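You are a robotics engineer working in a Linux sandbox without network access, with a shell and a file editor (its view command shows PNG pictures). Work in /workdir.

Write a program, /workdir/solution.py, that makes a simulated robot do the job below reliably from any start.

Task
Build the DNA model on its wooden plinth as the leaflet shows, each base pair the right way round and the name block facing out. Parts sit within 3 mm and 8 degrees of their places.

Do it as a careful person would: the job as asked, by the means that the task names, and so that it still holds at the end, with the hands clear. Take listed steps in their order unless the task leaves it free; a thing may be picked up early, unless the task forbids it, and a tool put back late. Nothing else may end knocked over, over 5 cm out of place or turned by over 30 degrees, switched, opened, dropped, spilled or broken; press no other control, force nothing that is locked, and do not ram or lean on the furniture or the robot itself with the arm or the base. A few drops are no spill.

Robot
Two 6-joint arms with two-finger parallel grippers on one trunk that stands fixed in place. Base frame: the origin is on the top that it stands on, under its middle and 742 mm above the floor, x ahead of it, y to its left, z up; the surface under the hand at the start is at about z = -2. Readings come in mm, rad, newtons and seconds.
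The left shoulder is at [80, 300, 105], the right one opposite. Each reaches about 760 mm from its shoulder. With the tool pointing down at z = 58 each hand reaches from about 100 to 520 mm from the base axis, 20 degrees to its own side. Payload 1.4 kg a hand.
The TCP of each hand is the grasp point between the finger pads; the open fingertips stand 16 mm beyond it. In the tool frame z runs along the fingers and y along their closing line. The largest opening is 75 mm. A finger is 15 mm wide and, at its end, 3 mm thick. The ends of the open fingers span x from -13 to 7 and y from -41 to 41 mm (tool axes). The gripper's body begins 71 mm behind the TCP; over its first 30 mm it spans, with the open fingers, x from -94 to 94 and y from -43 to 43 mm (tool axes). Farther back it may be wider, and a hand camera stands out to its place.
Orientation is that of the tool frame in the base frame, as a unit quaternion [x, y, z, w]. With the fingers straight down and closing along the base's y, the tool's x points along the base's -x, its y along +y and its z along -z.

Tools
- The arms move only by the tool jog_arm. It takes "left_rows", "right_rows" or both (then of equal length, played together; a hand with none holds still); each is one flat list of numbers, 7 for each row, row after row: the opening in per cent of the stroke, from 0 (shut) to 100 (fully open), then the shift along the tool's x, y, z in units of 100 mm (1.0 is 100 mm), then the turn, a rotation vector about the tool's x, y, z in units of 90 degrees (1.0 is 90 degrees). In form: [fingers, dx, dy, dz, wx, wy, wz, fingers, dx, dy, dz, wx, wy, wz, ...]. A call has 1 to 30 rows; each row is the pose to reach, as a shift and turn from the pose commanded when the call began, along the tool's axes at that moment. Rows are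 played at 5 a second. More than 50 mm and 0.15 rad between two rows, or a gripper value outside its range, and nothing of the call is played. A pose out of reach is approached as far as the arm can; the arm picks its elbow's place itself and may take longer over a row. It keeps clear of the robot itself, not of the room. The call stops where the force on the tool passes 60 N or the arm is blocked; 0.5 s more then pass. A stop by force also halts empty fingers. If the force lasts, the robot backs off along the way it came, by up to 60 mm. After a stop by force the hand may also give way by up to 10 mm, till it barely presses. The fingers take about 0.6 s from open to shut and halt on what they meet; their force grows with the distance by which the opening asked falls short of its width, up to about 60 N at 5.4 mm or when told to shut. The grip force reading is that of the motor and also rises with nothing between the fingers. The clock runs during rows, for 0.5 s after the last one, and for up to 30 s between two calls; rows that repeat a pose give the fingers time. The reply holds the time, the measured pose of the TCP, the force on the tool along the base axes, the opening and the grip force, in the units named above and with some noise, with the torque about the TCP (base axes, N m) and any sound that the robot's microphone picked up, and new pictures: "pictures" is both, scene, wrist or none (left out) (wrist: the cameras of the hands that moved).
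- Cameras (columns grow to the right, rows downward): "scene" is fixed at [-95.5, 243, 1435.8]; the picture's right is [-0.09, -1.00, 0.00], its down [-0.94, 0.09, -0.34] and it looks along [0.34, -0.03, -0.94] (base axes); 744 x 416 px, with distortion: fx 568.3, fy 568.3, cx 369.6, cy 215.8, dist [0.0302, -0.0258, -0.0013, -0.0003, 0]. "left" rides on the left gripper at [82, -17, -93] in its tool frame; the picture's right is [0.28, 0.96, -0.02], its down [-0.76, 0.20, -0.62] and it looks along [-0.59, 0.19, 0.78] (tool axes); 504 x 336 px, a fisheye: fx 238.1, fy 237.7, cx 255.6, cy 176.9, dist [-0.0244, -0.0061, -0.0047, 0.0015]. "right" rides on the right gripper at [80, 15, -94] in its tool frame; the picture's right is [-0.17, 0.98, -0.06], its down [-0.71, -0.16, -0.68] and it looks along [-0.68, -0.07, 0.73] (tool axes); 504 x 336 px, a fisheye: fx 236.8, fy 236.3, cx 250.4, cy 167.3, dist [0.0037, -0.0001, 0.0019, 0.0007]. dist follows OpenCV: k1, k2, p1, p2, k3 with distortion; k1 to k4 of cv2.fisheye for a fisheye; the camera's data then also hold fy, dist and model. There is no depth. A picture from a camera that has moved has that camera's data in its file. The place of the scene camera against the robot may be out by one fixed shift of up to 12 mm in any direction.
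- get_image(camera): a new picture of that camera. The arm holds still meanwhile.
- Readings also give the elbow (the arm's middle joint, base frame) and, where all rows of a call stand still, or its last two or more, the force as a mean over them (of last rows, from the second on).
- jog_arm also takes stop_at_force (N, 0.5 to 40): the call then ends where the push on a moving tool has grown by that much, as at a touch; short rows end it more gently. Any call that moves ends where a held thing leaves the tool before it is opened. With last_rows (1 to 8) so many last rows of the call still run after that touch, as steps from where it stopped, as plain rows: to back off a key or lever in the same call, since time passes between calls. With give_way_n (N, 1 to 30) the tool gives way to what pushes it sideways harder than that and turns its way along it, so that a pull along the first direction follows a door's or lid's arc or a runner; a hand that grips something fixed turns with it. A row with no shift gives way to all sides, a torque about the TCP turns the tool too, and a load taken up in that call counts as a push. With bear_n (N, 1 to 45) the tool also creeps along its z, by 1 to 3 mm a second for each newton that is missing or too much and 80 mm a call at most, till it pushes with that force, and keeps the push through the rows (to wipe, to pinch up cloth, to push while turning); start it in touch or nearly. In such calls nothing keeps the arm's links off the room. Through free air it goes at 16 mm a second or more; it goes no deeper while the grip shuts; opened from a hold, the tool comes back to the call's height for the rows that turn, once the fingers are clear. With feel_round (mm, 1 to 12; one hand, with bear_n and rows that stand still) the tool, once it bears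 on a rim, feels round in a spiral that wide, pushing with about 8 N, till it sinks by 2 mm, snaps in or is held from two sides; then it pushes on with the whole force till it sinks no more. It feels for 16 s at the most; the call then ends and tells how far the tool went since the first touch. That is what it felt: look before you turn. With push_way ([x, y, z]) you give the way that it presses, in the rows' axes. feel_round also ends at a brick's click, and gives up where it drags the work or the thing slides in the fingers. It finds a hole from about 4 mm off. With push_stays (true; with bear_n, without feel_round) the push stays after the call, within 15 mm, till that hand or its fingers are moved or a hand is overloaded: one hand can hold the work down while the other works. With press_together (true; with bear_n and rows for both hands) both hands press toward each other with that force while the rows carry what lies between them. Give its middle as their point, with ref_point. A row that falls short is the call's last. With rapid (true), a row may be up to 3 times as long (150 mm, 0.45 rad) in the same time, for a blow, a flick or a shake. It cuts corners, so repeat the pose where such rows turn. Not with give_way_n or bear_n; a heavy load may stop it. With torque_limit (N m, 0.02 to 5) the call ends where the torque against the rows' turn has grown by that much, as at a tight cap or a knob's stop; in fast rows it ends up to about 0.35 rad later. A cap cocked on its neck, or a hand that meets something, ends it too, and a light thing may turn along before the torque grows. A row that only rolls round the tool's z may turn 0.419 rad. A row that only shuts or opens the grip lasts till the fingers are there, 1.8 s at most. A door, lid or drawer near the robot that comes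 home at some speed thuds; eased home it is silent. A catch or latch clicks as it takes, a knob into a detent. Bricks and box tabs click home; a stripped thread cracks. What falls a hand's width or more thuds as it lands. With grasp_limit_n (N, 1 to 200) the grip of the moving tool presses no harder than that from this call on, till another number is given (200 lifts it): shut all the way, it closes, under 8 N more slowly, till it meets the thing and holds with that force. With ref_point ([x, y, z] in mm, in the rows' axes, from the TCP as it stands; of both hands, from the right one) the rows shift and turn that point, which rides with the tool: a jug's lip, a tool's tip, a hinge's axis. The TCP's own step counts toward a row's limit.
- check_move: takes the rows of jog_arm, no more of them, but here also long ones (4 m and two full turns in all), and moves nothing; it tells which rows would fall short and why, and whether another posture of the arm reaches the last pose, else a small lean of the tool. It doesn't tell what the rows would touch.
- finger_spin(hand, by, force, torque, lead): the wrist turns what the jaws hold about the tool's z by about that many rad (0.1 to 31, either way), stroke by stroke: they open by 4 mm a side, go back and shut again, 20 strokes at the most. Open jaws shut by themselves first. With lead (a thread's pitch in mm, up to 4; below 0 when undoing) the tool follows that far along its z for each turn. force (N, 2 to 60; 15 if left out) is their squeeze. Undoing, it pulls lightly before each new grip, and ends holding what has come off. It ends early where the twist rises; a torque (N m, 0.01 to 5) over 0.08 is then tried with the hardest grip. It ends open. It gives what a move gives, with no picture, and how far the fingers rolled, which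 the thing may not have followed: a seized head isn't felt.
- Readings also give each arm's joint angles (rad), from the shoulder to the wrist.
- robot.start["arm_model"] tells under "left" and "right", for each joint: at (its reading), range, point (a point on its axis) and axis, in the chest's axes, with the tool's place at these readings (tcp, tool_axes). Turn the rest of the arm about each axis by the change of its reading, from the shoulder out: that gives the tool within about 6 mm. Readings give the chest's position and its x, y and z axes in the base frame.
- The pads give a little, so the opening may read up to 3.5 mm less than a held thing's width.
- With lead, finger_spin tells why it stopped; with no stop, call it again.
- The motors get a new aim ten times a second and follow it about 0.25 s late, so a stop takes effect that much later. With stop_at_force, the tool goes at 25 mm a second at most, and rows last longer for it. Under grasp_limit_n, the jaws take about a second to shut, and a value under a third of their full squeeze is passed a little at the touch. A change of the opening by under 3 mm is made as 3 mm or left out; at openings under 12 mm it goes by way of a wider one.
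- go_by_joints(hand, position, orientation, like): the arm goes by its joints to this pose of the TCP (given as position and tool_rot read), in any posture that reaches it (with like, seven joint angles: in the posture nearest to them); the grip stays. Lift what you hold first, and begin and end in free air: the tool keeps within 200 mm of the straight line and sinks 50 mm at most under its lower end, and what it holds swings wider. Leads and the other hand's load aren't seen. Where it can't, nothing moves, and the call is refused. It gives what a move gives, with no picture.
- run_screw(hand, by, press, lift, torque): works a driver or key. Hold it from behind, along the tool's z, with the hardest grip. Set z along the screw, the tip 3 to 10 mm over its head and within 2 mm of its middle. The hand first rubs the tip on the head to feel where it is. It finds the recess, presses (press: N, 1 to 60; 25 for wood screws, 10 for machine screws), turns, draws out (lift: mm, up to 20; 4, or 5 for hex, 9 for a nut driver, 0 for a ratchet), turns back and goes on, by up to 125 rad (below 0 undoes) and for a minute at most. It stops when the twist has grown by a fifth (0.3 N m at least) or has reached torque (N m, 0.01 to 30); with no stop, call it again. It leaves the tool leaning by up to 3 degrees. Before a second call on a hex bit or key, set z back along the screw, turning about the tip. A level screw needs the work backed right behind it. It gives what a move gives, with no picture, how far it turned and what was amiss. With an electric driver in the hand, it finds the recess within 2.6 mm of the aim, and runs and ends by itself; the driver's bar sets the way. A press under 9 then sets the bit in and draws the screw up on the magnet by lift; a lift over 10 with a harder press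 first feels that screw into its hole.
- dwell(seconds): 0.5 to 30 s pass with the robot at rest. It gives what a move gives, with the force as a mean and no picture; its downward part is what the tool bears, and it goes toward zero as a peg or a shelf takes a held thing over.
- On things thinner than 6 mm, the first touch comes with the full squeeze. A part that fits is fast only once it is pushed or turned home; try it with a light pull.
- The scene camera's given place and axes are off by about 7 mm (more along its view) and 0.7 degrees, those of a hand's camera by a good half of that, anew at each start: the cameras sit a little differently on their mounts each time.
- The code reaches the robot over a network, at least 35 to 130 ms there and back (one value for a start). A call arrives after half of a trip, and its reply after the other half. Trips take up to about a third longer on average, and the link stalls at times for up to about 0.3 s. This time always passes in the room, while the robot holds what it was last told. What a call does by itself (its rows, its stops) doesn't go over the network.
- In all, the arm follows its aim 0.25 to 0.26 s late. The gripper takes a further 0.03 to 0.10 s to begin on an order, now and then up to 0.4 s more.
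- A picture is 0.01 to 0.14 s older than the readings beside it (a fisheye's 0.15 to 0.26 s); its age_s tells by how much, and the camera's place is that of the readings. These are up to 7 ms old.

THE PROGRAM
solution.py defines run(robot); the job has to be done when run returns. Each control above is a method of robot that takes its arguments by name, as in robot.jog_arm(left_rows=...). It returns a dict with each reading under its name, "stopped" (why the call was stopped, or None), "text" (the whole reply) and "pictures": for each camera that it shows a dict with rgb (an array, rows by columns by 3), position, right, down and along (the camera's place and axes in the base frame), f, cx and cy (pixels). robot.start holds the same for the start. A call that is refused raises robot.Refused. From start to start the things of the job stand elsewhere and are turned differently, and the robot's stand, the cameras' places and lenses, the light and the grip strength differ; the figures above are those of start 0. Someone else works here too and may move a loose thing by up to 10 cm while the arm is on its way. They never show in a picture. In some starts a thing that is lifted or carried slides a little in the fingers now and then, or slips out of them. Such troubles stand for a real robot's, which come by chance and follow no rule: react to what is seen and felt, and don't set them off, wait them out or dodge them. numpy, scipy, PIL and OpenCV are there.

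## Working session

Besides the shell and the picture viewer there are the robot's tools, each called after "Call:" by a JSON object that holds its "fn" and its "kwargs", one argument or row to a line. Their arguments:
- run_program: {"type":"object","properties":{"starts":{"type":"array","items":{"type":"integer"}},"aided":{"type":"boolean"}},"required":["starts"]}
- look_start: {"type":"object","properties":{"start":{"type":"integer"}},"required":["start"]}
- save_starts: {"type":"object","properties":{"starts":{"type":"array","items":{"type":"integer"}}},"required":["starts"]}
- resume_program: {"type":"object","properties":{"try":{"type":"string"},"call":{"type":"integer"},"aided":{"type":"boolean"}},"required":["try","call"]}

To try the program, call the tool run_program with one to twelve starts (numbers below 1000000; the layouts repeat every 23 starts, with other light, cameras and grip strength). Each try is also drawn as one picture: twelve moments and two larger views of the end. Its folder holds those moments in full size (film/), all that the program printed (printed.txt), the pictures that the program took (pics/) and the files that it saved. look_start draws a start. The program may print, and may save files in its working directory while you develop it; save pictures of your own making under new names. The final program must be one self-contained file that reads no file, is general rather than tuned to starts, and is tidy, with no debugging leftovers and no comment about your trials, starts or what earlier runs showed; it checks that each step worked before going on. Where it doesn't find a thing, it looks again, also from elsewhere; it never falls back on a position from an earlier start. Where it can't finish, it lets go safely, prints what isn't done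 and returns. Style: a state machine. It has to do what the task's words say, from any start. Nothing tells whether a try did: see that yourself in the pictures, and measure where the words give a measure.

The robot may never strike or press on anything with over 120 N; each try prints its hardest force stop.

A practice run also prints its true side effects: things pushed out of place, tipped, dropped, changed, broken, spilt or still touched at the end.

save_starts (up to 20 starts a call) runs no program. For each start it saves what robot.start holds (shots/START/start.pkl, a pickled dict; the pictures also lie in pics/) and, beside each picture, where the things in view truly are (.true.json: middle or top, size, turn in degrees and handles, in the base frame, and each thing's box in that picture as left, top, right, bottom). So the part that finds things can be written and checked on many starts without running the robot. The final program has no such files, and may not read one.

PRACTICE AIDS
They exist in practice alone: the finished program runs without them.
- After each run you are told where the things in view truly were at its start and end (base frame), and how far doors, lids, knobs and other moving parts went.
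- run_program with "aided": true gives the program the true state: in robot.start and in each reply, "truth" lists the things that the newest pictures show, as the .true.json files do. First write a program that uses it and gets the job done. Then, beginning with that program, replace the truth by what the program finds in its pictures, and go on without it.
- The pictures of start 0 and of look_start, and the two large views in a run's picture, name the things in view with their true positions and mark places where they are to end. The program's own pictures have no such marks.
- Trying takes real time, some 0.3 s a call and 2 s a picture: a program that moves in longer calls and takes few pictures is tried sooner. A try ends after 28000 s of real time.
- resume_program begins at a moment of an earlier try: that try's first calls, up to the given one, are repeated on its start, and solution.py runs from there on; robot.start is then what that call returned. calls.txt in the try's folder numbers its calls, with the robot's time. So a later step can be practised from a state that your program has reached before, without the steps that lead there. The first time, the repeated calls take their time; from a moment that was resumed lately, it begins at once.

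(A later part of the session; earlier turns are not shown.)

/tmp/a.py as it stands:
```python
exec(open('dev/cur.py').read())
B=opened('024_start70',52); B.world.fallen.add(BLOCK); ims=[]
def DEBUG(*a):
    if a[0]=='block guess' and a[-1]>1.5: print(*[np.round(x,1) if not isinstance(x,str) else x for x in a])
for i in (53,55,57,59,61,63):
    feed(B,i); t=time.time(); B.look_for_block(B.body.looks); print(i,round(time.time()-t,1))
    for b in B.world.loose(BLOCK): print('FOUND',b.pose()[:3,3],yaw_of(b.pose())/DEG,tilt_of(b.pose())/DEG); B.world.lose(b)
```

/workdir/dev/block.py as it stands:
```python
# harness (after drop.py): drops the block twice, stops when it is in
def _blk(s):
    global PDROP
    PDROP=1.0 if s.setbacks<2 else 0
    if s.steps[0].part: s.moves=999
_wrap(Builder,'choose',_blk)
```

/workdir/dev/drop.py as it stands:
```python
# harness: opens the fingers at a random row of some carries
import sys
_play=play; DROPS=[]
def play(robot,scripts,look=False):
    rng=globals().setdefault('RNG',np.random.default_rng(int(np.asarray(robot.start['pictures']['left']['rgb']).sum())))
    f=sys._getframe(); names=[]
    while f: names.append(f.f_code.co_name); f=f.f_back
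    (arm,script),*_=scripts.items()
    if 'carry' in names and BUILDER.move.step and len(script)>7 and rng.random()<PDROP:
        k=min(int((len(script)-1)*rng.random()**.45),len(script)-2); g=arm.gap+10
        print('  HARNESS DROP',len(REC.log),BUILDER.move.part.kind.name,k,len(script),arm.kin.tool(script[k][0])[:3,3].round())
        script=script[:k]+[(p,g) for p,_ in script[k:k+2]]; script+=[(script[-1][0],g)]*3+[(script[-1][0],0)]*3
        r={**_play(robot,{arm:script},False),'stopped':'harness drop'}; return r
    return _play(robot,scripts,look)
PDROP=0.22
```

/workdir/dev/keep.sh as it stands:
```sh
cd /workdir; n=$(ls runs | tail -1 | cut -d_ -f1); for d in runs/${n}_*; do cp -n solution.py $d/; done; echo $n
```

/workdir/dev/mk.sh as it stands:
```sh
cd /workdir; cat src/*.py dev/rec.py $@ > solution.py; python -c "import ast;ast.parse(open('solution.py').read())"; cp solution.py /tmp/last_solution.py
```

```bash
cd /workdir && cat dev/rec.py | head -40
```

```text
import pickle, traceback, time
np.set_printoptions(precision=2,suppress=True,linewidth=200)
VERBOSE=False
def DEBUG(*a):
    f=lambda x: f'{x[:3]} {x[3:]/DEG}' if isinstance(x,np.ndarray) and x.shape==(6,) else f'{x:.2f}' if isinstance(x,float) else x
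    x=''
    if a[0] in('approach','align','insert','released'):
        m=BUILDER.move; lk=BUILDER.body.looks[-1]; q=lambda p:(lambda f:f'{f.quality:.2f}/{f.count}' if f else '-')(lk.fits.get(p) or lk.misfits.get(p))+'!'*(p not in lk.fits)
        x=f'F {m.hand.arm.force} q {q(m.part)} {q(m.step.under.part if m.step and m.step.under else BUILDER.world.plinth)}'
    print(f'  [{len(REC.log)-1}]',*map(f,a),x)
def _wrap(cls,name,before):
    old=getattr(cls,name)
    def new(self,*a,**k): before(self,*a,**k); return old(self,*a,**k)
    setattr(cls,name,new)
def _b(s): global BUILDER; BUILDER=s
_wrap(Builder,'run',_b)
def _a(s):
    m=s.move; G=m.grip
    print(f'[{len(REC.log)-1}] t={REC.last["clock"]:.0f} MOVE',m.hand.arm.side,m.part.kind.name,m.part.pose()[:3,3].round(),'->',m.step.name if m.step else 'RESCUE tilt %.0f'%(tilt_of(m.part.pose())/DEG) if m.spot is None else m.spot[:2,3].round(),f'w {m.width:.1f} lean {np.arcsin(G[2,0])/DEG:.0f}')
_wrap(Builder,'approach',_a)
_wrap(World,'lose',lambda s,p:DEBUG('LOSE',p.kind.name,p.pose()[:3,3].round(),p.sightings))
_wrap(World,'add',lambda s,k,T,*a:len(REC.log)>8 and DEBUG('ADD',k.name,T[:3,3].round(),tilt_of(T)/DEG))
_wrap(Builder,'search',lambda s:DEBUG('SEARCH',[k.name for k in s.missing()]))
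class Rec:
    def __init__(s,robot):
        s.r=robot; s.log=[]; s.start=robot.start; s.Refused=robot.Refused; s.add('start',{},robot.start); s.last=robot.start
    def add(s,n,k,o):
        if isinstance(o,dict): o={**o,'pictures':{c:{a:b for a,b in p.items() if a!='rgb'}|{'sum':int(np.asarray(p['rgb']).sum())} for c,p in (o.get('pictures') or {}).items()}}
        s.log.append((n,k,o))
    def __getattr__(s,n):
        def f(**k):
            try: o=getattr(s.r,n)(**k)
            except s.Refused as e:
                s.add(n,k,str(e)); print('REFUSED',n,e); raise
            s.add(n,k,o)
            if 'clock' in o: s.last=o
            if o.get('stopped'): print('STOPPED',len(s.log)-1,o['stopped'])
            for l in o.get('text','').split('\n'):
```

```bash
cd /workdir && sed -i 's/lambda s,k,T,\*a:len/lambda s,k,T,*a,**kw:len/' dev/rec.py && python /tmp/a.py | grep -v guess; sh dev/mk.sh dev/drop.py dev/block.py; cat src/l_plan.py
```

```text
53 5.6
FOUND [242.93 249.36  20.73] 150.70117235572818 0.916699709633868
55 5.9
FOUND [242.54 248.76  21.05] 149.9232526162242 0.9751696373682893
57 5.7
FOUND [243.08 248.55  20.6 ] 150.81637753054835 0.5282206421889711
59 5.6
FOUND [241.2  249.75  20.92] 150.744839749165 0.40906555910889647
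61 5.6
FOUND [240.71 251.79  16.66] 150.7363588875661 1.2838117174149966
63 5.0
# ---------------------------------------------------------------------------
# Choosing the part, the hand and the grip
# ---------------------------------------------------------------------------

LEANS = np.arange(-45, 46, 5) * DEG
JAW_PLAY, MOST_ROLL = 13.0, 1.93
PICK_HOVER, SEAT_HOVER = 34.0, 18.0
BLOCKED = 1000.0


def grips_of(kind, size):
    """The jaws' poses on a part, for each of its turns and each lean about the closing line."""
    turns = about(2, np.array(list(kind.grips))[:, None] * DEG)
    grips = poses(turns @ DOWN[:3, :3] @ about(1, LEANS), np.zeros(3)) @ shift(z=-12)
    lowest = apply(grips, FINGERS[1].corners[:8])[..., 2].min(-1)
    grips[..., 2, 3] += kind.tip_height * size - lowest
    return grips


def sized(T, size):
    return pose(T, T[:3, 3] * size)


def seat_of(world, step):
    """Where a step's part has to go on the model as it truly stands, eased toward its ideal place."""
    place = world.plinth.pose() @ sized(step.place, world.size)
    if step.under is None:
        return place
    seat = step.under.part.pose() @ sized(inverse(step.under.place) @ step.place, world.size)
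    play = spread((0.6, 0.6, 0), (0, 0, 1))
    return seat @ from_twist((0.5 * to_twist(inverse(seat) @ place)).clip(-play, play))


class Move:
    """A hand takes a part with a grip, to a step's seat or else to a spot on the table.

    twin_turn: the turn after which the part looks the same and is to be put down.
    squared: the grip once the pads have shut.
    way: the direction that the hand comes from and leaves in.
    """

    def __init__(self, hand, part, grip, width, twin_turn=0.0, step=None, spot=None):
        self.hand, self.part, self.grip, self.width = hand, part, grip, width
        self.twin_turn, self.step, self.spot = twin_turn, step, spot
        self.squared, self.way, self.attempts = grip, UP, 0


def penalty(*lacks):
    """Nothing where nothing is lacking; else BLOCKED, and more the more is lacking."""
    lack = sum(np.clip(each, 0, None) for each in lacks)
    return (lack > 0) * BLOCKED + 5 * lack


def crowding(room, postures, width):
    """What the lack of room costs for each column of postures, with the jaws open for that width."""
    def least(gaps):
        return gaps.reshape(postures.shape[:2]).min(0)

    beads = arm_beads(room.hand, postures.reshape(-1, 6), hand_beads(room.hand, width + JAW_PLAY, 7))
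    # The robot guards its trunk by itself, so a grip close to it is worth asking for.
    to_trunk = least(room.clearance(beads, 18, room.trunk))
    beads[..., 3] += 5 * (beads[..., 3] > 0)
    gap = least(room.clearance(beads, 7, room.things))
    return (7 - gap) / 3 + (18 - to_trunk) / 6 + penalty(1.5 - gap, -12 - to_trunk, 1 - least(room.headroom(beads)))


def least_tipped(hand, part, size, grips, width):
    """For each grip, the pose over the table in which the hand can let go of the part most nearly upright."""
    leans = np.mgrid[-1.4:1.41:0.08, -1.4:1.41:0.08, 0:1].reshape(3, -1).T
    # Ways that may point up, in the jaws' axes and then in the part's.
    ups = np.vstack([grips[:, 2, :3], Rotation.from_rotvec(leans[np.linalg.norm(leans, axis=1) < 1.4]).apply(-UP)])
    gripper, beads = hand_beads(hand, width + JAW_PLAY, 7), part.shape.beads(10) * size
    lowest = (ups @ gripper[:, :3].T - gripper[:, 3] - 6 * (gripper[:, 3] > 0)).min(1)
    ups = ups @ grips[:, :3, :3].transpose(0, 2, 1)
    foot = (ups @ beads[:, :3].T - beads[:, 3]).min(2)
    fall = (foot - lowest - (ups * grips[:, None, :3, 3]).sum(2)).clip(0)
    tilt = np.arccos(ups[..., 2].clip(-1, 1))
    best = np.arange(len(grips)), (tilt + (fall / 8) ** 2).argmin(1)
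    turns = Rotation.from_rotvec(unit(np.cross(ups[best], UP)) * tilt[best][:, None])
    return poses(turns.as_matrix(), np.outer((fall - foot)[best], UP))


class Pinch:
    """Seeks a grip across one axis of a part's handle: from any side and, if need be, askew.

    A trial is a row of numbers from -1 to 1: the place on the handle (3), the skew (3), the turn
    about the closing line, which way round the jaws are, and how steeply the hand comes.
    """

    PAD = np.mgrid[-5:6:2, 0:1, 1:16:2].reshape(3, -1).T

    def __init__(self, world, hand, part, handle, axis):
        self.hand, self.part, self.size, self.axis = hand, part, world.size, axis
        self.middle, self.half = handle.mean(0) * world.size, np.ptp(handle, axis=0) * world.size / 2
        self.width, self.across = 2 * self.half[axis], np.arange(3) != axis
        self.room, self.room_for_part = (Room(world, hand, ignore, other_at_rest=True) for ignore in (None, part))

    def unfold(self, trials):
        """The trials' grips, the same as the pads will square them, and the ways that the hand comes from."""
        points = self.middle + trials[:, :3] * (self.half + 2) * self.across
        skew = Rotation.from_rotvec(trials[:, 3:6] * np.abs(trials[:, 3:6]) * (0.45, 0, 0.3)).as_matrix()
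        R = (np.roll(np.eye(3), self.axis - 1, axis=0) @ about(1, 3.5 * trials[:, 6])
             @ about(2, np.pi * (trials[:, 7] > 0)))
        grips, squared = (poses(turns, points) @ shift(z=-14) for turns in (R @ skew, R))
        return grips, squared, unit(UP * (1 + trials[:, 8:]) - (self.part.pose() @ grips)[:, :3, 2])

    def weigh(self, trials):
        """Best is a firm, square grip near the part's middle, with which it can be stood upright."""
        hand, shape, T = self.hand, self.part.shape, self.part.pose()
        grips, squared, ways = self.unfold(trials)
        places = poses(T[:3, :3], T[:3, 3] + np.multiply.outer((0, 7, 16, PICK_HOVER), ways))
        postures, slack = hand.posture_for(places @ grips)
        pads = np.array([apply(grips, self.PAD + (0, side * self.width / 2, 0)) for side in FINGERS])
        met = (np.abs(pads - self.middle) < self.half)[..., self.across].all(3).mean(2).min(0)
        costs = penalty(100 * (0.06 - slack.min(0)), 100 * (np.abs(postures[..., 5]).max(0) - MOST_ROLL),
                        50 * (0.12 - met), 50 * ((T @ grips)[:, 2, 2] + 0.2))
        some = np.argsort(costs, kind="stable")[:100]
        costs += (0.8 / (met + 0.01) + 15 * ((grips - squared)[:, :3, :3] ** 2).sum((1, 2))
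                  + np.abs(pads[..., 0].mean((0, 2))) / 25 + 2 * (1 + (T @ grips)[:, 2, 2])
                  + 0.2 * postures[0, :, 5] ** 2 + 5 * hand.bad_luck(T @ grips))
        tilt = tilt_of(least_tipped(hand, self.part, self.size, squared[some], self.width))
        shut = apply(squared[some], hand_beads(hand, self.width + 2, 4)[:, :3]) / self.size
        fouling = 0.5 - shape.distance(shut.reshape(-1, 3)).reshape(len(some), -1).min(1)
        lying, *lifted = (self.room_for_part.clearance(carried(each, shape.beads(8) * self.size), 0)
                          for each in places[:, some])
        return trials[some], (costs[some] + 4 * tilt + 20 * (tilt - 1.2).clip(0, 0.5) + penalty(fouling, *lying - lifted)
                              + 2 * crowding(self.room, postures[:, some], self.width))

    def find(self, chance):
        """The cost and the move of the best grip found."""
        trials, costs = self.weigh(chance.uniform(-1, 1, (3000, 9)))
        for stir in (0.3, 0.3, 0.2, 0.1):
            best = trials[np.argsort(costs)[:8]]
            near = np.tile(best, (50, 1)) + chance.normal(0, stir, (400, 9)) * (1, 1, 1, 1, 1, 1, 0.2, 0, 1)
            trials, costs = self.weigh(np.vstack([best, near.clip(-1, 1)]))
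        grip, squared, way = (each[costs.argmin()] for each in self.unfold(trials))
        move = Move(self.hand, self.part, grip, self.width)
        move.squared, move.way = squared, way
        DEBUG("pinch", self.hand.arm.side, self.width, costs.min(), np.arccos(-np.r_[grip[2, 2], (self.part.pose() @ grip)[2, 2]]) / DEG, to_twist(inverse(squared) @ grip)[3:] / DEG) if VERBOSE else 0
        return costs.min(), move


class Planner:
    """Weighs the ways to get on with a step. Costs are arrays over a part's grips."""

    RELAY_COST = 5.0

    def __init__(self, world):
        self.world, self.chance = world, np.random.default_rng(0)

    def costs(self, hand, kind, place, rise, hover, **room):
        """What it costs to have the open jaws on a part at a place, from rise up to hover above it."""
        size, room = self.world.size, Room(self.world, hand, other_at_rest=True, **room)
        places = np.array([shift(z=z) @ place for z in (2.0, rise, hover)])[:, None, None]
        postures, leans = hand.reach(places, grips_of(kind, size))
        costs = (leans[1] / (2 * DEG)) ** 2 + (leans[2] / (15 * DEG)) ** 2
        costs += (LEANS / DEG / (20 if kind is BLOCK else 35)) ** 2
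        costs += 0.2 * postures[1, ..., 5] ** 2 + 2 * (1.1 - postures[1, ..., 2]).clip(0)
        costs += 5 * hand.bad_luck(places[1] @ grips_of(kind, size))
        costs[(leans[:2].max(0) > 14.5 * DEG) | (np.abs(postures[..., 5]).max(0) > MOST_ROLL)] = np.inf
        for row, width in enumerate(kind.grips.values()):
            able = np.flatnonzero(costs[row] < np.inf)
            if len(able):
                costs[row, able] += crowding(room, postures[::2, row, able], width * size)
        return np.where(costs < BLOCKED, costs, np.inf)

    def pick_costs(self, hand, part, place=None, **room):
        place = part.pose() if place is None else place
        return self.costs(hand, part.kind, place, 0.0, PICK_HOVER, ignore=part, **room)

    @staticmethod
    def twins(kind):
        """By how many of its grips' turns a part may be turned without it mattering."""
        turns = np.array(list(kind.grips)) * DEG
        return np.flatnonzero(np.abs(wrap(turns, kind.fit_symmetry)) < 0.01)

    def join(self, hand, part, pick, put, **goal):
        """The cost and the move for the best grip, given the costs at its two ends."""
        kind, twins = part.kind, self.twins(part.kind)
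        costs = np.array([pick + np.roll(put, twin, axis=0) for twin in twins])
        twin, row, lean = np.unravel_index(costs.argmin(), costs.shape)
        width = list(kind.grips.values())[row] * self.world.size
        return costs.min(), Move(hand, part, grips_of(kind, self.world.size)[row, lean], width,
                                 list(kind.grips)[twins[twin]] * DEG, **goal)

    def hemmed_in(self):
        """The loose parts that no hand could take once the helix stands."""
        world = self.world
        return [part for part in world.parts if part.parent is world.table and part.kind.grips and not world.is_astray(part)
                and not any(self.pick_costs(hand, part, model_built=True).min() < 6 for hand in world.hands)]

    def spots(self, part, hands):
        """Free poses for a part on the table, the best for these hands first."""
        world = self.world
        places = np.mgrid[120:560:20, -700:701:20].reshape(2, -1).T
        reach = cdist(places, [hand.arm.kin.base[:2] for hand in hands])
        fit = (world.is_table(places) & (np.abs(reach - 350) < 190).all(1)
               & (np.linalg.norm(places - world.plinth.pose()[:2, 3], axis=1) > 140))
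        places, yaws = np.c_[places[fit], np.full(fit.sum(), world.floor)], np.arange(0, 360, 30) * DEG
        spots = poses(about(2, yaws), places[:, None]).reshape(-1, 4, 4)
        beads = np.vstack([part.shape.beads(14) * world.size, (0, 0, 8, 22)])
        room = Room(world, hands[0], part, other_at_rest=True)
        gap, space = room.clearance(carried(spots, beads), 25), room.clearance(string(places, places, 0, 1), 120)
        costs = np.repeat((((reach[fit] - 350) / 100) ** 2).sum(1) - space / 15, len(yaws)) - gap / 5
        costs += np.linalg.norm(spots[:, :3, 3] - part.pose()[:3, 3], axis=1) / 300
        costs += np.random.default_rng(part.relays).exponential(1.5, len(costs))
        return [spots[k] for k in np.argsort(costs) if gap[k] > 8]

    def relay(self, part, picks, seats):
        """The best move to a spot from which the part can be taken on; picks and seats are by hand."""
        options = [(np.inf, None)]
        routes = sorted(((picks[a].min() + seats[b].min(), a, b) for a in picks for b in seats),
                        key=lambda route: route[0])
        for least, first, second in routes:
            if least + 1 >= min(option[0] for option in options):
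                break
            for count, spot in enumerate(self.spots(part, (first, second))[:120]):
                onward = self.pick_costs(second, part, spot, model_built=True)
                cost, move = self.join(first, part, picks[first], self.pick_costs(first, part, spot), spot=spot)
                options.append((cost + self.join(second, part, onward, seats[second])[0], move))
                if min(option[0] for option in options) < least + 0.5 + count / 6:
                    break
        return min(options, key=lambda option: option[0])

    def rescue(self, part):
        """The best move that gets a part out of any plight, to put it down in the open; or None."""
        pinches = [Pinch(self.world, hand, part, handle, axis) for hand in self.world.hands
                   for handle in part.kind.handles for axis in range(3) if np.ptp(handle[:, axis]) < 40]
        cost, move = min((pinch.find(self.chance) for pinch in pinches), key=lambda option: option[0])
        DEBUG("rescue cost", cost)
        return move if cost < BLOCKED else None

    def refuge(self, hand, part):
        """A pose in the open where a hand can put down the part that it holds."""
        room, fingers = Room(self.world, hand), hand_beads(hand, hand.arm.gap + JAW_PLAY, 7)
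        attitude = least_tipped(hand, part, self.world.size, inverse(part.local)[None], hand.arm.gap)[0]
        for spot in self.spots(part, [hand])[:600]:
            postures, leans = hand.reach(np.array([spot, shift(z=PICK_HOVER) @ spot]) @ attitude, inverse(part.local))
            beads = arm_beads(hand, postures, fingers)
            if (leans.max() < 3 * DEG and np.abs(postures[:, 5]).max() < MOST_ROLL
                    and room.headroom(beads).min() > -4 and room.clearance(beads, 16).min() > 15):
                DEBUG("refuge", spot[:2, 3], tilt_of(attitude) / DEG, attitude[2, 3])
                return spot @ attitude
        raise Setback("there is no free spot for the %s" % part.kind.name)

    def thumb(self, step, part, force):
        """The move that presses the top of a part with a finger's outer face."""
        options = []
        ends = np.array([self.world.top_of(part, above) for above in (-6, PICK_HOVER)])
        for hand in self.world.hands:
            arm, room, fist = hand.arm, Room(self.world, hand, part, other_at_rest=True), hand_beads(hand, 0.0, 7)
            for side, yaw in itertools.product(FINGERS, np.arange(0, 360, 10) * DEG):
                grip = turn(z=yaw) @ DOWN @ turn(x=side * 80 * DEG) @ shift(3, -5 * side, -3)
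                postures, leans = hand.reach(ends, grip)
                strain = arm.bearing_down(postures[0], force)
                if leans.max() > DEG or arm.kin.slack(postures[0] + np.outer((0, 1), strain)).min() < 0.08:
                    continue
                beads = arm_beads(hand, postures, fist)
                gap = min(room.clearance(beads[:, beads[0, :, 3] > 0], 25).min(), room.headroom(beads).min(),
                          4 * room.clearance(beads, 8).min())
                if gap > 5:
                    reach = np.linalg.norm(ends[0, :2, 3] - arm.kin.base[:2])
                    cost = reach / 30 + 3 * postures[0, 5] ** 2 + 15 * np.linalg.norm(strain) - gap
                    # The robot's guard also bars an aim that lies in its own body.
                    aimed_at = carried(hand.chain(postures[:1] + strain)[0], fist)
                    cost += 30 * max(abs(postures[0, 4]) - 1.2, 0) - room.clearance(aimed_at, 30, room.trunk)[0] / 2
                    options.append((cost + 10 * hand.bad_luck(ends[0] @ grip), Move(hand, part, grip, 0.0, 0.0, step)))
        if not options:
            raise Setback("no hand can press the %s" % part.kind.name)
        DEBUG("thumb", len(options), min(option[0] for option in options))
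        return min(options, key=lambda option: option[0])[1]

    def clear_away(self, part):
        picks = {hand: self.pick_costs(hand, part) for hand in self.world.hands}
        return self.relay(part, picks, {hand: np.zeros_like(picks[hand]) for hand in picks})[1]

    def supply(self, step, parts):
        """The best move of one of the parts to the step's seat, or toward it; or None."""
        world, seat = self.world, seat_of(self.world, step)
        entry = step.entry * world.size
        seats = {hand: self.costs(hand, step.kind, seat, entry - 2, entry + SEAT_HOVER) for hand in world.hands}
        picks = {part: {hand: self.pick_costs(hand, part) for hand in world.hands} for part in parts}
        for part, hand in itertools.product(parts, world.hands):
            picks[part][hand] += np.linalg.norm((part.pose() - seat)[:2, 3]) / 300 + 2 / (1 + part.sightings)
        best = min((self.join(hand, part, picks[part][hand], seats[hand], step=step)
                    for part in parts for hand in world.hands if part.turn_known),
                   key=lambda option: option[0], default=(np.inf, None))
        ideal = min(costs.min() for costs in seats.values())
        for part in sorted(parts, key=lambda part: min(costs.min() for costs in picks[part].values())):
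            surcharge = self.RELAY_COST * (1 + 3 * part.relays)
            if ideal + min(costs.min() for costs in picks[part].values()) + surcharge + 2 < best[0]:
                cost, move = self.relay(part, picks[part], seats)
                if cost + surcharge < best[0]:
                    DEBUG("relay cost", cost, "direct", best[0], "ideal", ideal)
                    return move
        DEBUG("direct cost", best[0], "ideal", ideal)
        return best[1] if best[0] < np.inf else None
```

Call:
{"fn": "run_program", "kwargs": {
  "starts": [70,72,76,77,78,79],
  "aided": true
}}

```text
start 70: the program ran to its end; ended at 246 s after 101 calls; force stops 0; side effects: none; picture: runs/025_start70/film.png
truly, at the start (base frame, mm): model plinth middle [246.0, 223.0, 28.0], turned -95.0 degrees; name block middle [363.0, -167.0, 10.0], turned 28.0 degrees; backbone rung middle [268.0, 335.0, 14.0], turned -18.0 degrees; green and red base pair middle [202.0, -33.0, 4.0], turned -11.0 degrees; backbone rung middle [226.0, 469.0, 14.0], turned 20.0 degrees; green and red base pair middle [239.0, -118.0, 4.0], turned -8.0 degrees; backbone rung middle [284.0, 550.0, 14.0], turned -17.0 degrees; yellow and blue base pair middle [194.0, 13.0, 4.0], turned -5.0 degrees; backbone rung middle [296.0, 704.0, 14.0], turned 178.0 degrees; yellow and blue base pair middle [359.0, 44.0, 4.0], turned 3.0 degrees; backbone rung middle [419.0, 191.0, 14.0], turned -100.0 degrees; backbone rung middle [532.0, 606.0, 14.0], turned -155.0 degrees; green and red base pair middle [396.0, -82.0, 4.0], turned -4.0 degrees; backbone rung middle [467.0, 504.0, 14.0], turned 160.0 degrees; green and red base pair middle [406.0, 85.0, 4.0], turned -29.0 degrees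; backbone rung middle [530.0, 410.0, 14.0], turned -160.0 degrees
truly, at the end (base frame, mm): model plinth middle [246.0, 223.0, 28.0], turned -95.0 degrees; name block middle [189.0, 229.0, 33.0], turned -95.0 degrees; backbone rung middle [268.0, 335.0, 14.0], turned -18.0 degrees; green and red base pair middle [202.0, -33.0, 4.0], turned -11.0 degrees; backbone rung middle [226.0, 469.0, 14.0], turned 20.0 degrees; green and red base pair middle [239.0, -118.0, 4.0], turned -8.0 degrees; backbone rung middle [284.0, 550.0, 14.0], turned -17.0 degrees; yellow and blue base pair middle [194.0, 13.0, 4.0], turned -5.0 degrees; backbone rung middle [296.0, 704.0, 14.0], turned 178.0 degrees; yellow and blue base pair middle [359.0, 44.0, 4.0], turned 3.0 degrees; backbone rung middle [419.0, 191.0, 14.0], turned -100.0 degrees; yellow and blue base pair middle [182.0, 74.0, 4.0], turned 168.0 degrees; backbone rung middle [532.0, 606.0, 14.0], turned -155.0 degrees; green and red base pair middle [396.0, -82.0, 4.0], turned -4.0 degrees; backbone rung middle [467.0, 504.0, 14.0], turned 160.0 degrees; green and red base pair middle [406.0, 85.0, 4.0], turned -29.0 degrees
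5 moves 2 setbacks; Not done: rung 1 is not in; base pair 1 is not in; rung 2 is not in; b

start 72: the program ran to its end; ended at 688 s after 269 calls; force stops 0; side effects: none; picture: runs/025_start72/film.png
truly, at the start (base frame, mm): model plinth middle [358.0, -193.0, 17.0], turned -90.0 degrees; name block middle [619.0, -547.0, 1.0], turned 108.0 degrees; backbone rung middle [156.0, -76.0, 4.0], turned 74.0 degrees; green and red base pair middle [238.0, -350.0, -4.0], turned -165.0 degrees; backbone rung middle [424.0, 299.0, 4.0], turned -150.0 degrees; green and red base pair middle [449.0, -500.0, -4.0], turned -166.0 degrees; backbone rung middle [217.0, 68.0, 4.0], turned 180.0 degrees; yellow and blue base pair middle [295.0, -580.0, -4.0], turned -153.0 degrees; backbone rung middle [158.0, 192.0, 4.0], turned 62.0 degrees; yellow and blue base pair middle [460.0, -342.0, -4.0], turned 34.0 degrees; backbone rung middle [485.0, -216.0, 4.0], turned -70.0 degrees; yellow and blue base pair middle [472.0, -427.0, -4.0], turned -159.0 degrees; backbone rung middle [435.0, -44.0, 4.0], turned 67.0 degrees; green and red base pair middle [253.0, -401.0, -4.0], turned -3.0 degrees; backbone rung middle [563.0, 111.0, 4.0], turned 7.0 degrees; green and red base pair middle [373.0, -381.0, -4.0], turned -7.0 degrees
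truly, at the end (base frame, mm): model plinth middle [358.0, -193.0, 17.0], turned -90.0 degrees; name block middle [383.0, -66.0, -1.0], turned -106.0 degrees; backbone rung middle [156.0, -76.0, 4.0], turned 74.0 degrees; green and red base pair middle [238.0, -350.0, -4.0], turned -165.0 degrees; backbone rung middle [424.0, 299.0, 4.0], turned -150.0 degrees; green and red base pair middle [449.0, -500.0, -4.0], turned -166.0 degrees; backbone rung middle [217.0, 68.0, 4.0], turned 180.0 degrees; yellow and blue base pair middle [295.0, -580.0, -4.0], turned -153.0 degrees; backbone rung middle [158.0, 192.0, 4.0], turned 62.0 degrees; yellow and blue base pair middle [460.0, -342.0, -4.0], turned 34.0 degrees; backbone rung middle [485.0, -216.0, 4.0], turned -70.0 degrees; yellow and blue base pair middle [472.0, -427.0, -4.0], turned -159.0 degrees; backbone rung middle [435.0, -44.0, 4.0], turned 67.0 degrees; green and red base pair middle [253.0, -401.0, -4.0], turned -3.0 degrees; backbone rung middle [563.0, 111.0, 4.0], turned 7.0 degrees; green and red base pair middle [373.0, -381.0, -4.0], turned -7.0 degrees
16 moves 11 setbacks; Not done: name block is not in; rung 1 is not in; base pair 1 is not i

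start 76: the program ran to its end; ended at 630 s after 247 calls; force stops 0; side effects: none; picture: runs/025_start76/film.png
truly, at the start (base frame, mm): model plinth middle [311.0, -210.0, 19.0], turned -98.0 degrees; name block middle [444.0, -595.0, 2.0], turned 12.0 degrees; backbone rung middle [265.0, -65.0, 5.0], turned 17.0 degrees; green and red base pair middle [232.0, -492.0, -4.0], turned 8.0 degrees; backbone rung middle [393.0, 21.0, 5.0], turned 94.0 degrees; green and red base pair middle [410.0, -429.0, -4.0], turned 168.0 degrees; backbone rung middle [252.0, 102.0, 5.0], turned 5.0 degrees; yellow and blue base pair middle [256.0, -439.0, -4.0], turned -9.0 degrees; backbone rung middle [161.0, 216.0, 5.0], turned 177.0 degrees; yellow and blue base pair middle [423.0, -340.0, -4.0], turned -19.0 degrees; backbone rung middle [455.0, -235.0, 5.0], turned 118.0 degrees; yellow and blue base pair middle [213.0, -388.0, -4.0], turned 172.0 degrees; backbone rung middle [546.0, 12.0, 5.0], turned -118.0 degrees; green and red base pair middle [414.0, -535.0, -4.0], turned -30.0 degrees; backbone rung middle [347.0, 291.0, 5.0], turned -179.0 degrees; green and red base pair middle [411.0, -381.0, -4.0], turned -17.0 degrees
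truly, at the end (base frame, mm): model plinth middle [311.0, -210.0, 19.0], turned -98.0 degrees; name block middle [112.0, 54.0, 0.0], turned 31.0 degrees; backbone rung middle [309.0, -46.0, 5.0], turned 32.0 degrees; green and red base pair middle [232.0, -492.0, -4.0], turned 8.0 degrees; backbone rung middle [393.0, 21.0, 5.0], turned 94.0 degrees; green and red base pair middle [410.0, -429.0, -4.0], turned 168.0 degrees; backbone rung middle [252.0, 102.0, 5.0], turned 5.0 degrees; yellow and blue base pair middle [256.0, -439.0, -4.0], turned -9.0 degrees; backbone rung middle [161.0, 216.0, 5.0], turned 177.0 degrees; yellow and blue base pair middle [423.0, -340.0, -4.0], turned -19.0 degrees; backbone rung middle [455.0, -235.0, 5.0], turned 118.0 degrees; yellow and blue base pair middle [213.0, -388.0, -4.0], turned 172.0 degrees; backbone rung middle [546.0, 12.0, 5.0], turned -118.0 degrees; green and red base pair middle [414.0, -535.0, -4.0], turned -30.0 degrees; backbone rung middle [347.0, 291.0, 5.0], turned -179.0 degrees; green and red base pair middle [411.0, -381.0, -4.0], turned -17.0 degrees
17 moves 11 setbacks; Not done: name block is not in; rung 1 is not in; base pair 1 is not i

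start 77: the program ran to its end; ended at 217 s after 90 calls; force stops 0; side effects: none; picture: runs/025_start77/film.png
truly, at the start (base frame, mm): model plinth middle [306.0, 185.0, 19.0], turned 153.0 degrees; name block middle [281.0, -181.0, 3.0], turned -24.0 degrees; backbone rung middle [305.0, 586.0, 6.0], turned 7.0 degrees; green and red base pair middle [300.0, 35.0, -2.0], turned 157.0 degrees; backbone rung middle [237.0, 328.0, 6.0], turned -21.0 degrees; green and red base pair middle [112.0, -62.0, -2.0], turned 160.0 degrees; backbone rung middle [287.0, 445.0, 6.0], turned -7.0 degrees; yellow and blue base pair middle [220.0, 109.0, -2.0], turned -19.0 degrees; backbone rung middle [329.0, 695.0, 6.0], turned 62.0 degrees; yellow and blue base pair middle [448.0, -98.0, -2.0], turned -10.0 degrees; backbone rung middle [452.0, 349.0, 6.0], turned -27.0 degrees; yellow and blue base pair middle [222.0, -67.0, -2.0], turned 6.0 degrees; backbone rung middle [468.0, 407.0, 6.0], turned 166.0 degrees; green and red base pair middle [424.0, 108.0, -2.0], turned -6.0 degrees; backbone rung middle [608.0, 418.0, 6.0], turned 0.0 degrees; green and red base pair middle [406.0, 29.0, -2.0], turned -8.0 degrees
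truly, at the end (base frame, mm): model plinth middle [306.0, 185.0, 19.0], turned 153.0 degrees; name block middle [330.0, 230.0, 24.0], turned 153.0 degrees; backbone rung middle [305.0, 586.0, 6.0], turned 7.0 degrees; green and red base pair middle [300.0, 35.0, -2.0], turned 157.0 degrees; backbone rung middle [237.0, 328.0, 6.0], turned -21.0 degrees; green and red base pair middle [112.0, -62.0, -2.0], turned 160.0 degrees; backbone rung middle [287.0, 445.0, 6.0], turned -7.0 degrees; yellow and blue base pair middle [220.0, 109.0, -2.0], turned -19.0 degrees; backbone rung middle [329.0, 695.0, 6.0], turned 62.0 degrees; yellow and blue base pair middle [448.0, -98.0, -2.0], turned -10.0 degrees; backbone rung middle [452.0, 349.0, 6.0], turned -27.0 degrees; yellow and blue base pair middle [222.0, -67.0, -2.0], turned 6.0 degrees; backbone rung middle [468.0, 407.0, 6.0], turned 166.0 degrees; green and red base pair middle [424.0, 108.0, -2.0], turned -6.0 degrees; backbone rung middle [608.0, 418.0, 6.0], turned 0.0 degrees; green and red base pair middle [406.0, 29.0, -2.0], turned -8.0 degrees
5 moves 3 setbacks; Not done: rung 1 is not in; base pair 1 is not in; rung 2 is not in; b

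start 78: the program ran to its end; ended at 171 s after 75 calls; force stops 0; side effects: none; picture: runs/025_start78/film.png
truly, at the start (base frame, mm): model plinth middle [340.0, 187.0, 21.0], turned -105.0 degrees; name block middle [375.0, -141.0, 3.0], turned -15.0 degrees; backbone rung middle [190.0, 325.0, 6.0], turned 84.0 degrees; green and red base pair middle [228.0, -78.0, -3.0], turned 2.0 degrees; backbone rung middle [335.0, 420.0, 6.0], turned -47.0 degrees; green and red base pair middle [161.0, 37.0, -3.0], turned -30.0 degrees; backbone rung middle [273.0, 541.0, 6.0], turned -11.0 degrees; yellow and blue base pair middle [243.0, -31.0, -3.0], turned 167.0 degrees; backbone rung middle [414.0, 684.0, 6.0], turned 144.0 degrees; yellow and blue base pair middle [410.0, -42.0, -3.0], turned 179.0 degrees; backbone rung middle [489.0, 308.0, 6.0], turned -27.0 degrees; yellow and blue base pair middle [318.0, 79.0, -3.0], turned 174.0 degrees; backbone rung middle [523.0, 418.0, 6.0], turned -2.0 degrees; green and red base pair middle [375.0, -94.0, -3.0], turned -4.0 degrees; backbone rung middle [465.0, 503.0, 6.0], turned -6.0 degrees; green and red base pair middle [383.0, 11.0, -3.0], turned -2.0 degrees
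truly, at the end (base frame, mm): model plinth middle [340.0, 187.0, 21.0], turned -105.0 degrees; name block middle [285.0, 202.0, 26.0], turned -106.0 degrees; backbone rung middle [190.0, 325.0, 6.0], turned 84.0 degrees; green and red base pair middle [228.0, -78.0, -3.0], turned 2.0 degrees; backbone rung middle [335.0, 420.0, 6.0], turned -47.0 degrees; green and red base pair middle [161.0, 37.0, -3.0], turned -30.0 degrees; backbone rung middle [273.0, 541.0, 6.0], turned -11.0 degrees; yellow and blue base pair middle [243.0, -31.0, -3.0], turned 167.0 degrees; backbone rung middle [414.0, 684.0, 6.0], turned 144.0 degrees; yellow and blue base pair middle [410.0, -42.0, -3.0], turned 179.0 degrees; backbone rung middle [489.0, 308.0, 6.0], turned -27.0 degrees; yellow and blue base pair middle [318.0, 79.0, -3.0], turned 174.0 degrees; backbone rung middle [523.0, 418.0, 6.0], turned -2.0 degrees; green and red base pair middle [375.0, -94.0, -3.0], turned -4.0 degrees; backbone rung middle [465.0, 503.0, 6.0], turned -6.0 degrees; green and red base pair middle [383.0, 11.0, -3.0], turned -2.0 degrees
4 moves 2 setbacks; Not done: rung 1 is not in; base pair 1 is not in; rung 2 is not in; b

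start 79: the program ran to its end; ended at 580 s after 215 calls; force stops 0; side effects: none; picture: runs/025_start79/film.png
truly, at the start (base frame, mm): model plinth middle [372.0, -162.0, 20.0], turned -73.0 degrees; name block middle [535.0, -498.0, 3.0], turned -57.0 degrees; backbone rung middle [168.0, -82.0, 6.0], turned -174.0 degrees; green and red base pair middle [217.0, -393.0, -2.0], turned 13.0 degrees; backbone rung middle [343.0, 10.0, 6.0], turned 2.0 degrees; green and red base pair middle [448.0, -266.0, -2.0], turned -175.0 degrees; backbone rung middle [406.0, 317.0, 6.0], turned 15.0 degrees; yellow and blue base pair middle [214.0, -284.0, -2.0], turned 26.0 degrees; backbone rung middle [143.0, 118.0, 6.0], turned 96.0 degrees; yellow and blue base pair middle [487.0, -396.0, -2.0], turned 15.0 degrees; backbone rung middle [518.0, -134.0, 6.0], turned -107.0 degrees; yellow and blue base pair middle [320.0, -331.0, -2.0], turned -153.0 degrees; backbone rung middle [341.0, 146.0, 6.0], turned -160.0 degrees; green and red base pair middle [425.0, -326.0, -2.0], turned -180.0 degrees; backbone rung middle [556.0, 31.0, 6.0], turned 9.0 degrees; green and red base pair middle [245.0, -457.0, -2.0], turned -159.0 degrees
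truly, at the end (base frame, mm): model plinth middle [372.0, -162.0, 20.0], turned -73.0 degrees; name block middle [321.0, -177.0, 24.0], turned -73.0 degrees; backbone rung middle [168.0, -82.0, 6.0], turned -174.0 degrees; green and red base pair middle [217.0, -393.0, -2.0], turned 13.0 degrees; green and red base pair middle [448.0, -266.0, -2.0], turned -175.0 degrees; backbone rung middle [406.0, 317.0, 6.0], turned 15.0 degrees; yellow and blue base pair middle [214.0, -284.0, -2.0], turned 26.0 degrees; yellow and blue base pair middle [487.0, -398.0, -2.0], turned 15.0 degrees; backbone rung middle [518.0, -134.0, 6.0], turned -107.0 degrees; yellow and blue base pair middle [320.0, -331.0, -2.0], turned -153.0 degrees; green and red base pair middle [424.0, -320.0, -2.0], turned -175.0 degrees; backbone rung middle [556.0, 31.0, 6.0], turned 9.0 degrees; green and red base pair middle [245.0, -457.0, -2.0], turned -159.0 degrees; backbone rung middle [451.0, 166.0, 6.0], turned -90.0 degrees; green and red base pair middle [335.0, -394.0, -2.0], turned -176.0 degrees; backbone rung middle [456.0, -667.0, 6.0], turned -84.0 degrees
12 moves 4 setbacks; Not done: rung 1 is not in; base pair 1 is not in; rung 2 is not in; b
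```

```bash
cd /workdir && sh dev/keep.sh; cat dev/tr.sh; grep -v -e SEARCH -e 'block guess' -e approach -e align -e insert runs/025_start72/trace.txt | cut -c1-150 | head -90
```

```text
025
for r in $@; do echo "== $r"; grep -v "approach \|align \|insert \|released \|direct cost\|block guess\|lettering\|route \|thumb\|final \|slid " runs/$r/trace.txt | cut -c1-${W:-120}; done
  [9] lettering 1.00 0.01 0.01 1.00 [120.66 154.23  72.53] 
  [15] direct cost inf ideal 0.76 
  [15] direct cost inf ideal 0.76 
  [15] rescue cost 4.78 
[15] t=39 MOVE right name block [ 616. -546.   -7.] -> RESCUE tilt 0 w 15.4 lean -30
  [20] slid name block 0.27 0.88 [-0.15 -4.57 -0.01] [-0.05 -0.03 -0.44] 
  [21] slid name block 0.33 0.89 [ 0.55 -3.54  0.2 ] [-0.04 -0.01  1.4 ] 
  [24] refuge [320. -20.] 0.00 0.00 
  [31] lettering 1.00 0.00 0.00 1.00 [ 64.99 141.93  90.56] 
  [35] lettering -1.00 0.88 0.22 1.00 [  91.22 -146.51   66.05] 
  [35] direct cost 1.62 ideal 0.75 
[35] t=86 MOVE right name block [320. -18.  -7.] -> name block w 15.5 lean 0
  HARNESS DROP 44 name block 12 19 [ 312. -142.   65.]
Setback: the arm was stopped: harness drop
  [44] LOSE name block [ 313. -157.   41.] 12 
  [50] ADD name block [ 329. -104.    3.] 22.52 
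  [52] lettering 1.00 1.97 0.64 1.00 [-69.86 126.78  28.33] 
  [56] slid name block 0.77 0.95 [ 3.63 -4.39  1.46] [ 5.55  3.39 -1.34] 
  [56] rescue cost 1.60 
[56] t=142 MOVE right name block [ 329. -109.    6.] -> RESCUE tilt 21 w 15.5 lean -25
  [63] refuge [320. -20.] 0.00 0.00 
  [70] lettering -1.00 0.94 0.23 1.00 [  67.64 -109.02  139.04] 
  [70] direct cost 5.58 ideal 1.19 
[70] t=177 MOVE right name block [319. -19.  -7.] -> name block w 15.5 lean 0
  [73] slid name block 0.81 0.92 [ 0.53 -0.89 -0.28] [ 0.01 -0.02 -0.18] 
  HARNESS DROP 77 name block 16 19 [ 305. -181.   60.]
Setback: the arm was stopped: harness drop
  [79] slid name block 0.49 0.84 [ 4.69 -1.78 -0.22] [-1.91  5.71  2.84] 
  [79] released [ 5.38 -2.97 -0.31] [-3.47  5.85  3.12] [  5.38 -54.26] F [ 0.8 -0.1 -1.2] q 0.84/57 0.97/591
  [81] released [ 1.57 -2.5  -5.78] [-1.08 10.94  3.9 ] second look F [0.  0.  1.7] q 0.59/66 0.90/592
Setback: name block does not sit right
  [83] direct cost inf ideal 1.58 
  [83] direct cost inf ideal 1.58 
  [83] rescue cost 4.62 
[83] t=204 MOVE right name block [ 306. -192.    7.] -> RESCUE tilt 11 w 15.5 lean -8
  [86] LOSE name block [ 306. -192.    7.] 14 
Setback: the name block is not where it was
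  [90] ADD name block [ 241. -207.    1.] 84.17 
  [92] lettering 1.00 1.15 0.26 1.00 [ 50.04 188.56 -13.94] 
  [94] slid name block 0.71 0.94 [-1.82 -2.1   0.57] [-4.7   0.13 -1.11] 
  [94] rescue cost 3.42 
[94] t=235 MOVE left name block [ 240. -207.    0.] -> RESCUE tilt 91 w 18.3 lean 0
  [101] refuge [340.   0.] 23.92 10.00 
  [105] LOSE name block [342.   1.   3.] 6 
  [110] ADD name block [349.   3.   2.] 87.90 
  [112] slid name block 0.87 0.99 [ 3.12 -1.63  0.06] [ 1.38 -1.61 -7.53] 
  [112] lettering 1.00 0.14 0.11 1.00 [-87.69 116.72  -7.84] 
  [116] slid name block 0.69 0.81 [-4.14 -0.06  0.33] [-0.7  -0.52  1.32] 
  [116] lettering 1.00 0.99 0.28 1.00 [-13.88 183.16 -36.81] 
  [118] slid name block 0.50 1.00 [ 0.74 -0.43  0.81] [-2.07 -2.77  9.  ] 
  [118] rescue cost 3.01 
[118] t=302 MOVE right name block [350.   4.   3.] -> RESCUE tilt 90 w 18.3 lean -0
  [125] refuge [360. -40.] 24.37 10.03 
  [127] slid name block 0.69 0.80 [ 0.06 -0.27 -0.34] [-0.86 -0.55  0.18] 
  [129] LOSE name block [359. -42.   5.] 7 
  [132] ADD name block [336. -22.  -0.] 87.06 
  [134] lettering 1.00 0.82 0.14 1.00 [-10.68 141.75 -94.25] 
  [138] slid name block 0.79 0.89 [-0.8  -0.36  0.67] [-2.86 -0.5   0.86] 
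  [138] rescue cost 3.10 
[138] t=358 MOVE right name block [336. -21.   1.] -> RESCUE tilt 89 w 18.3 lean 0
  [145] refuge [360. -40.] 24.56 10.42 
  [149] LOSE name block [361. -41.   5.] 6 
  [152] ADD name block [348. -29.  -2.] 87.46 
  [154] lettering 1.00 0.00 0.00 1.00 [-55.9  186.66 -37.25] 
  [158] slid name block 0.82 0.96 [-1.98  1.44  1.02] [-0.71 -0.89 -0.65] 
  [158] lettering 1.00 0.00 0.00 0.80 [  49.15  321.93 -244.22] 
  [165] rescue cost 3.18 
[165] t=430 MOVE right name block [347. -27.  -0.] -> RESCUE tilt 88 w 18.3 lean -0
  [170] refuge [360. -40.] 24.53 10.44 
  [174] LOSE name block [359. -40.   5.] 7 
  [177] ADD name block [374. -50.  -7.] 8.66 
  [179] lettering -1.00 0.01 0.01 1.00 [ -67.3  -150.73  119.34] 
  [183] lettering -1.00 0.01 0.01 1.00 [ -34.52 -120.54  140.27] 
  [185] slid name block 0.81 0.90 [-1.23 -2.58 -1.06] [-3.75  0.83 -1.15] 
  [185] lettering 1.00 0.01 0.01 1.00 [ 81.51 141.84 168.58] 
  [189] rescue cost 1.55 
[189] t=493 MOVE right name block [377. -51. -10.] -> RESCUE tilt 13 w 15.5 lean -3
  [191] slid name block 0.45 0.55 [ 1.36 -2.05 -1.76] [ 3.15 -0.25 -0.32] 
  [192] slid name block 0.49 0.62 [-0.67  2.43  1.64] [ 6.74  3.28 -0.38] 
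Setback: the jaws did not shut on the name block
  [195] slid name block 0.42 0.61 [ 0.4  -1.83 -0.17] [ 0.07 -0.14 -0.2 ] 
  [195] direct cost 7.05 ideal 3.31 
[195] t=508 MOVE left name block [378. -52. -10.] -> name block w 15.5 lean -20
  [199] slid name block 0.38 0.57 [0.8  2.58 0.07] [ 0.08 -0.1   0.45] 
Setback: the jaws did not shut on the name block
  [203] slid name block 0.47 0.61 [-2.06  2.38  0.02] [-0.02 -0.08  1.3 ] 
  [203] direct cost 9.28 ideal 3.31 
[203] t=525 MOVE right name block [374. -52. -10.] -> name block w 15.5 lean 15
  [207] slid name block 0.42 0.58 [ 0.96 -2.46  0.03] [ 0.08  0.01 -1.47] 
  [210] LOSE name block [378. -51. -10.] 13 
```

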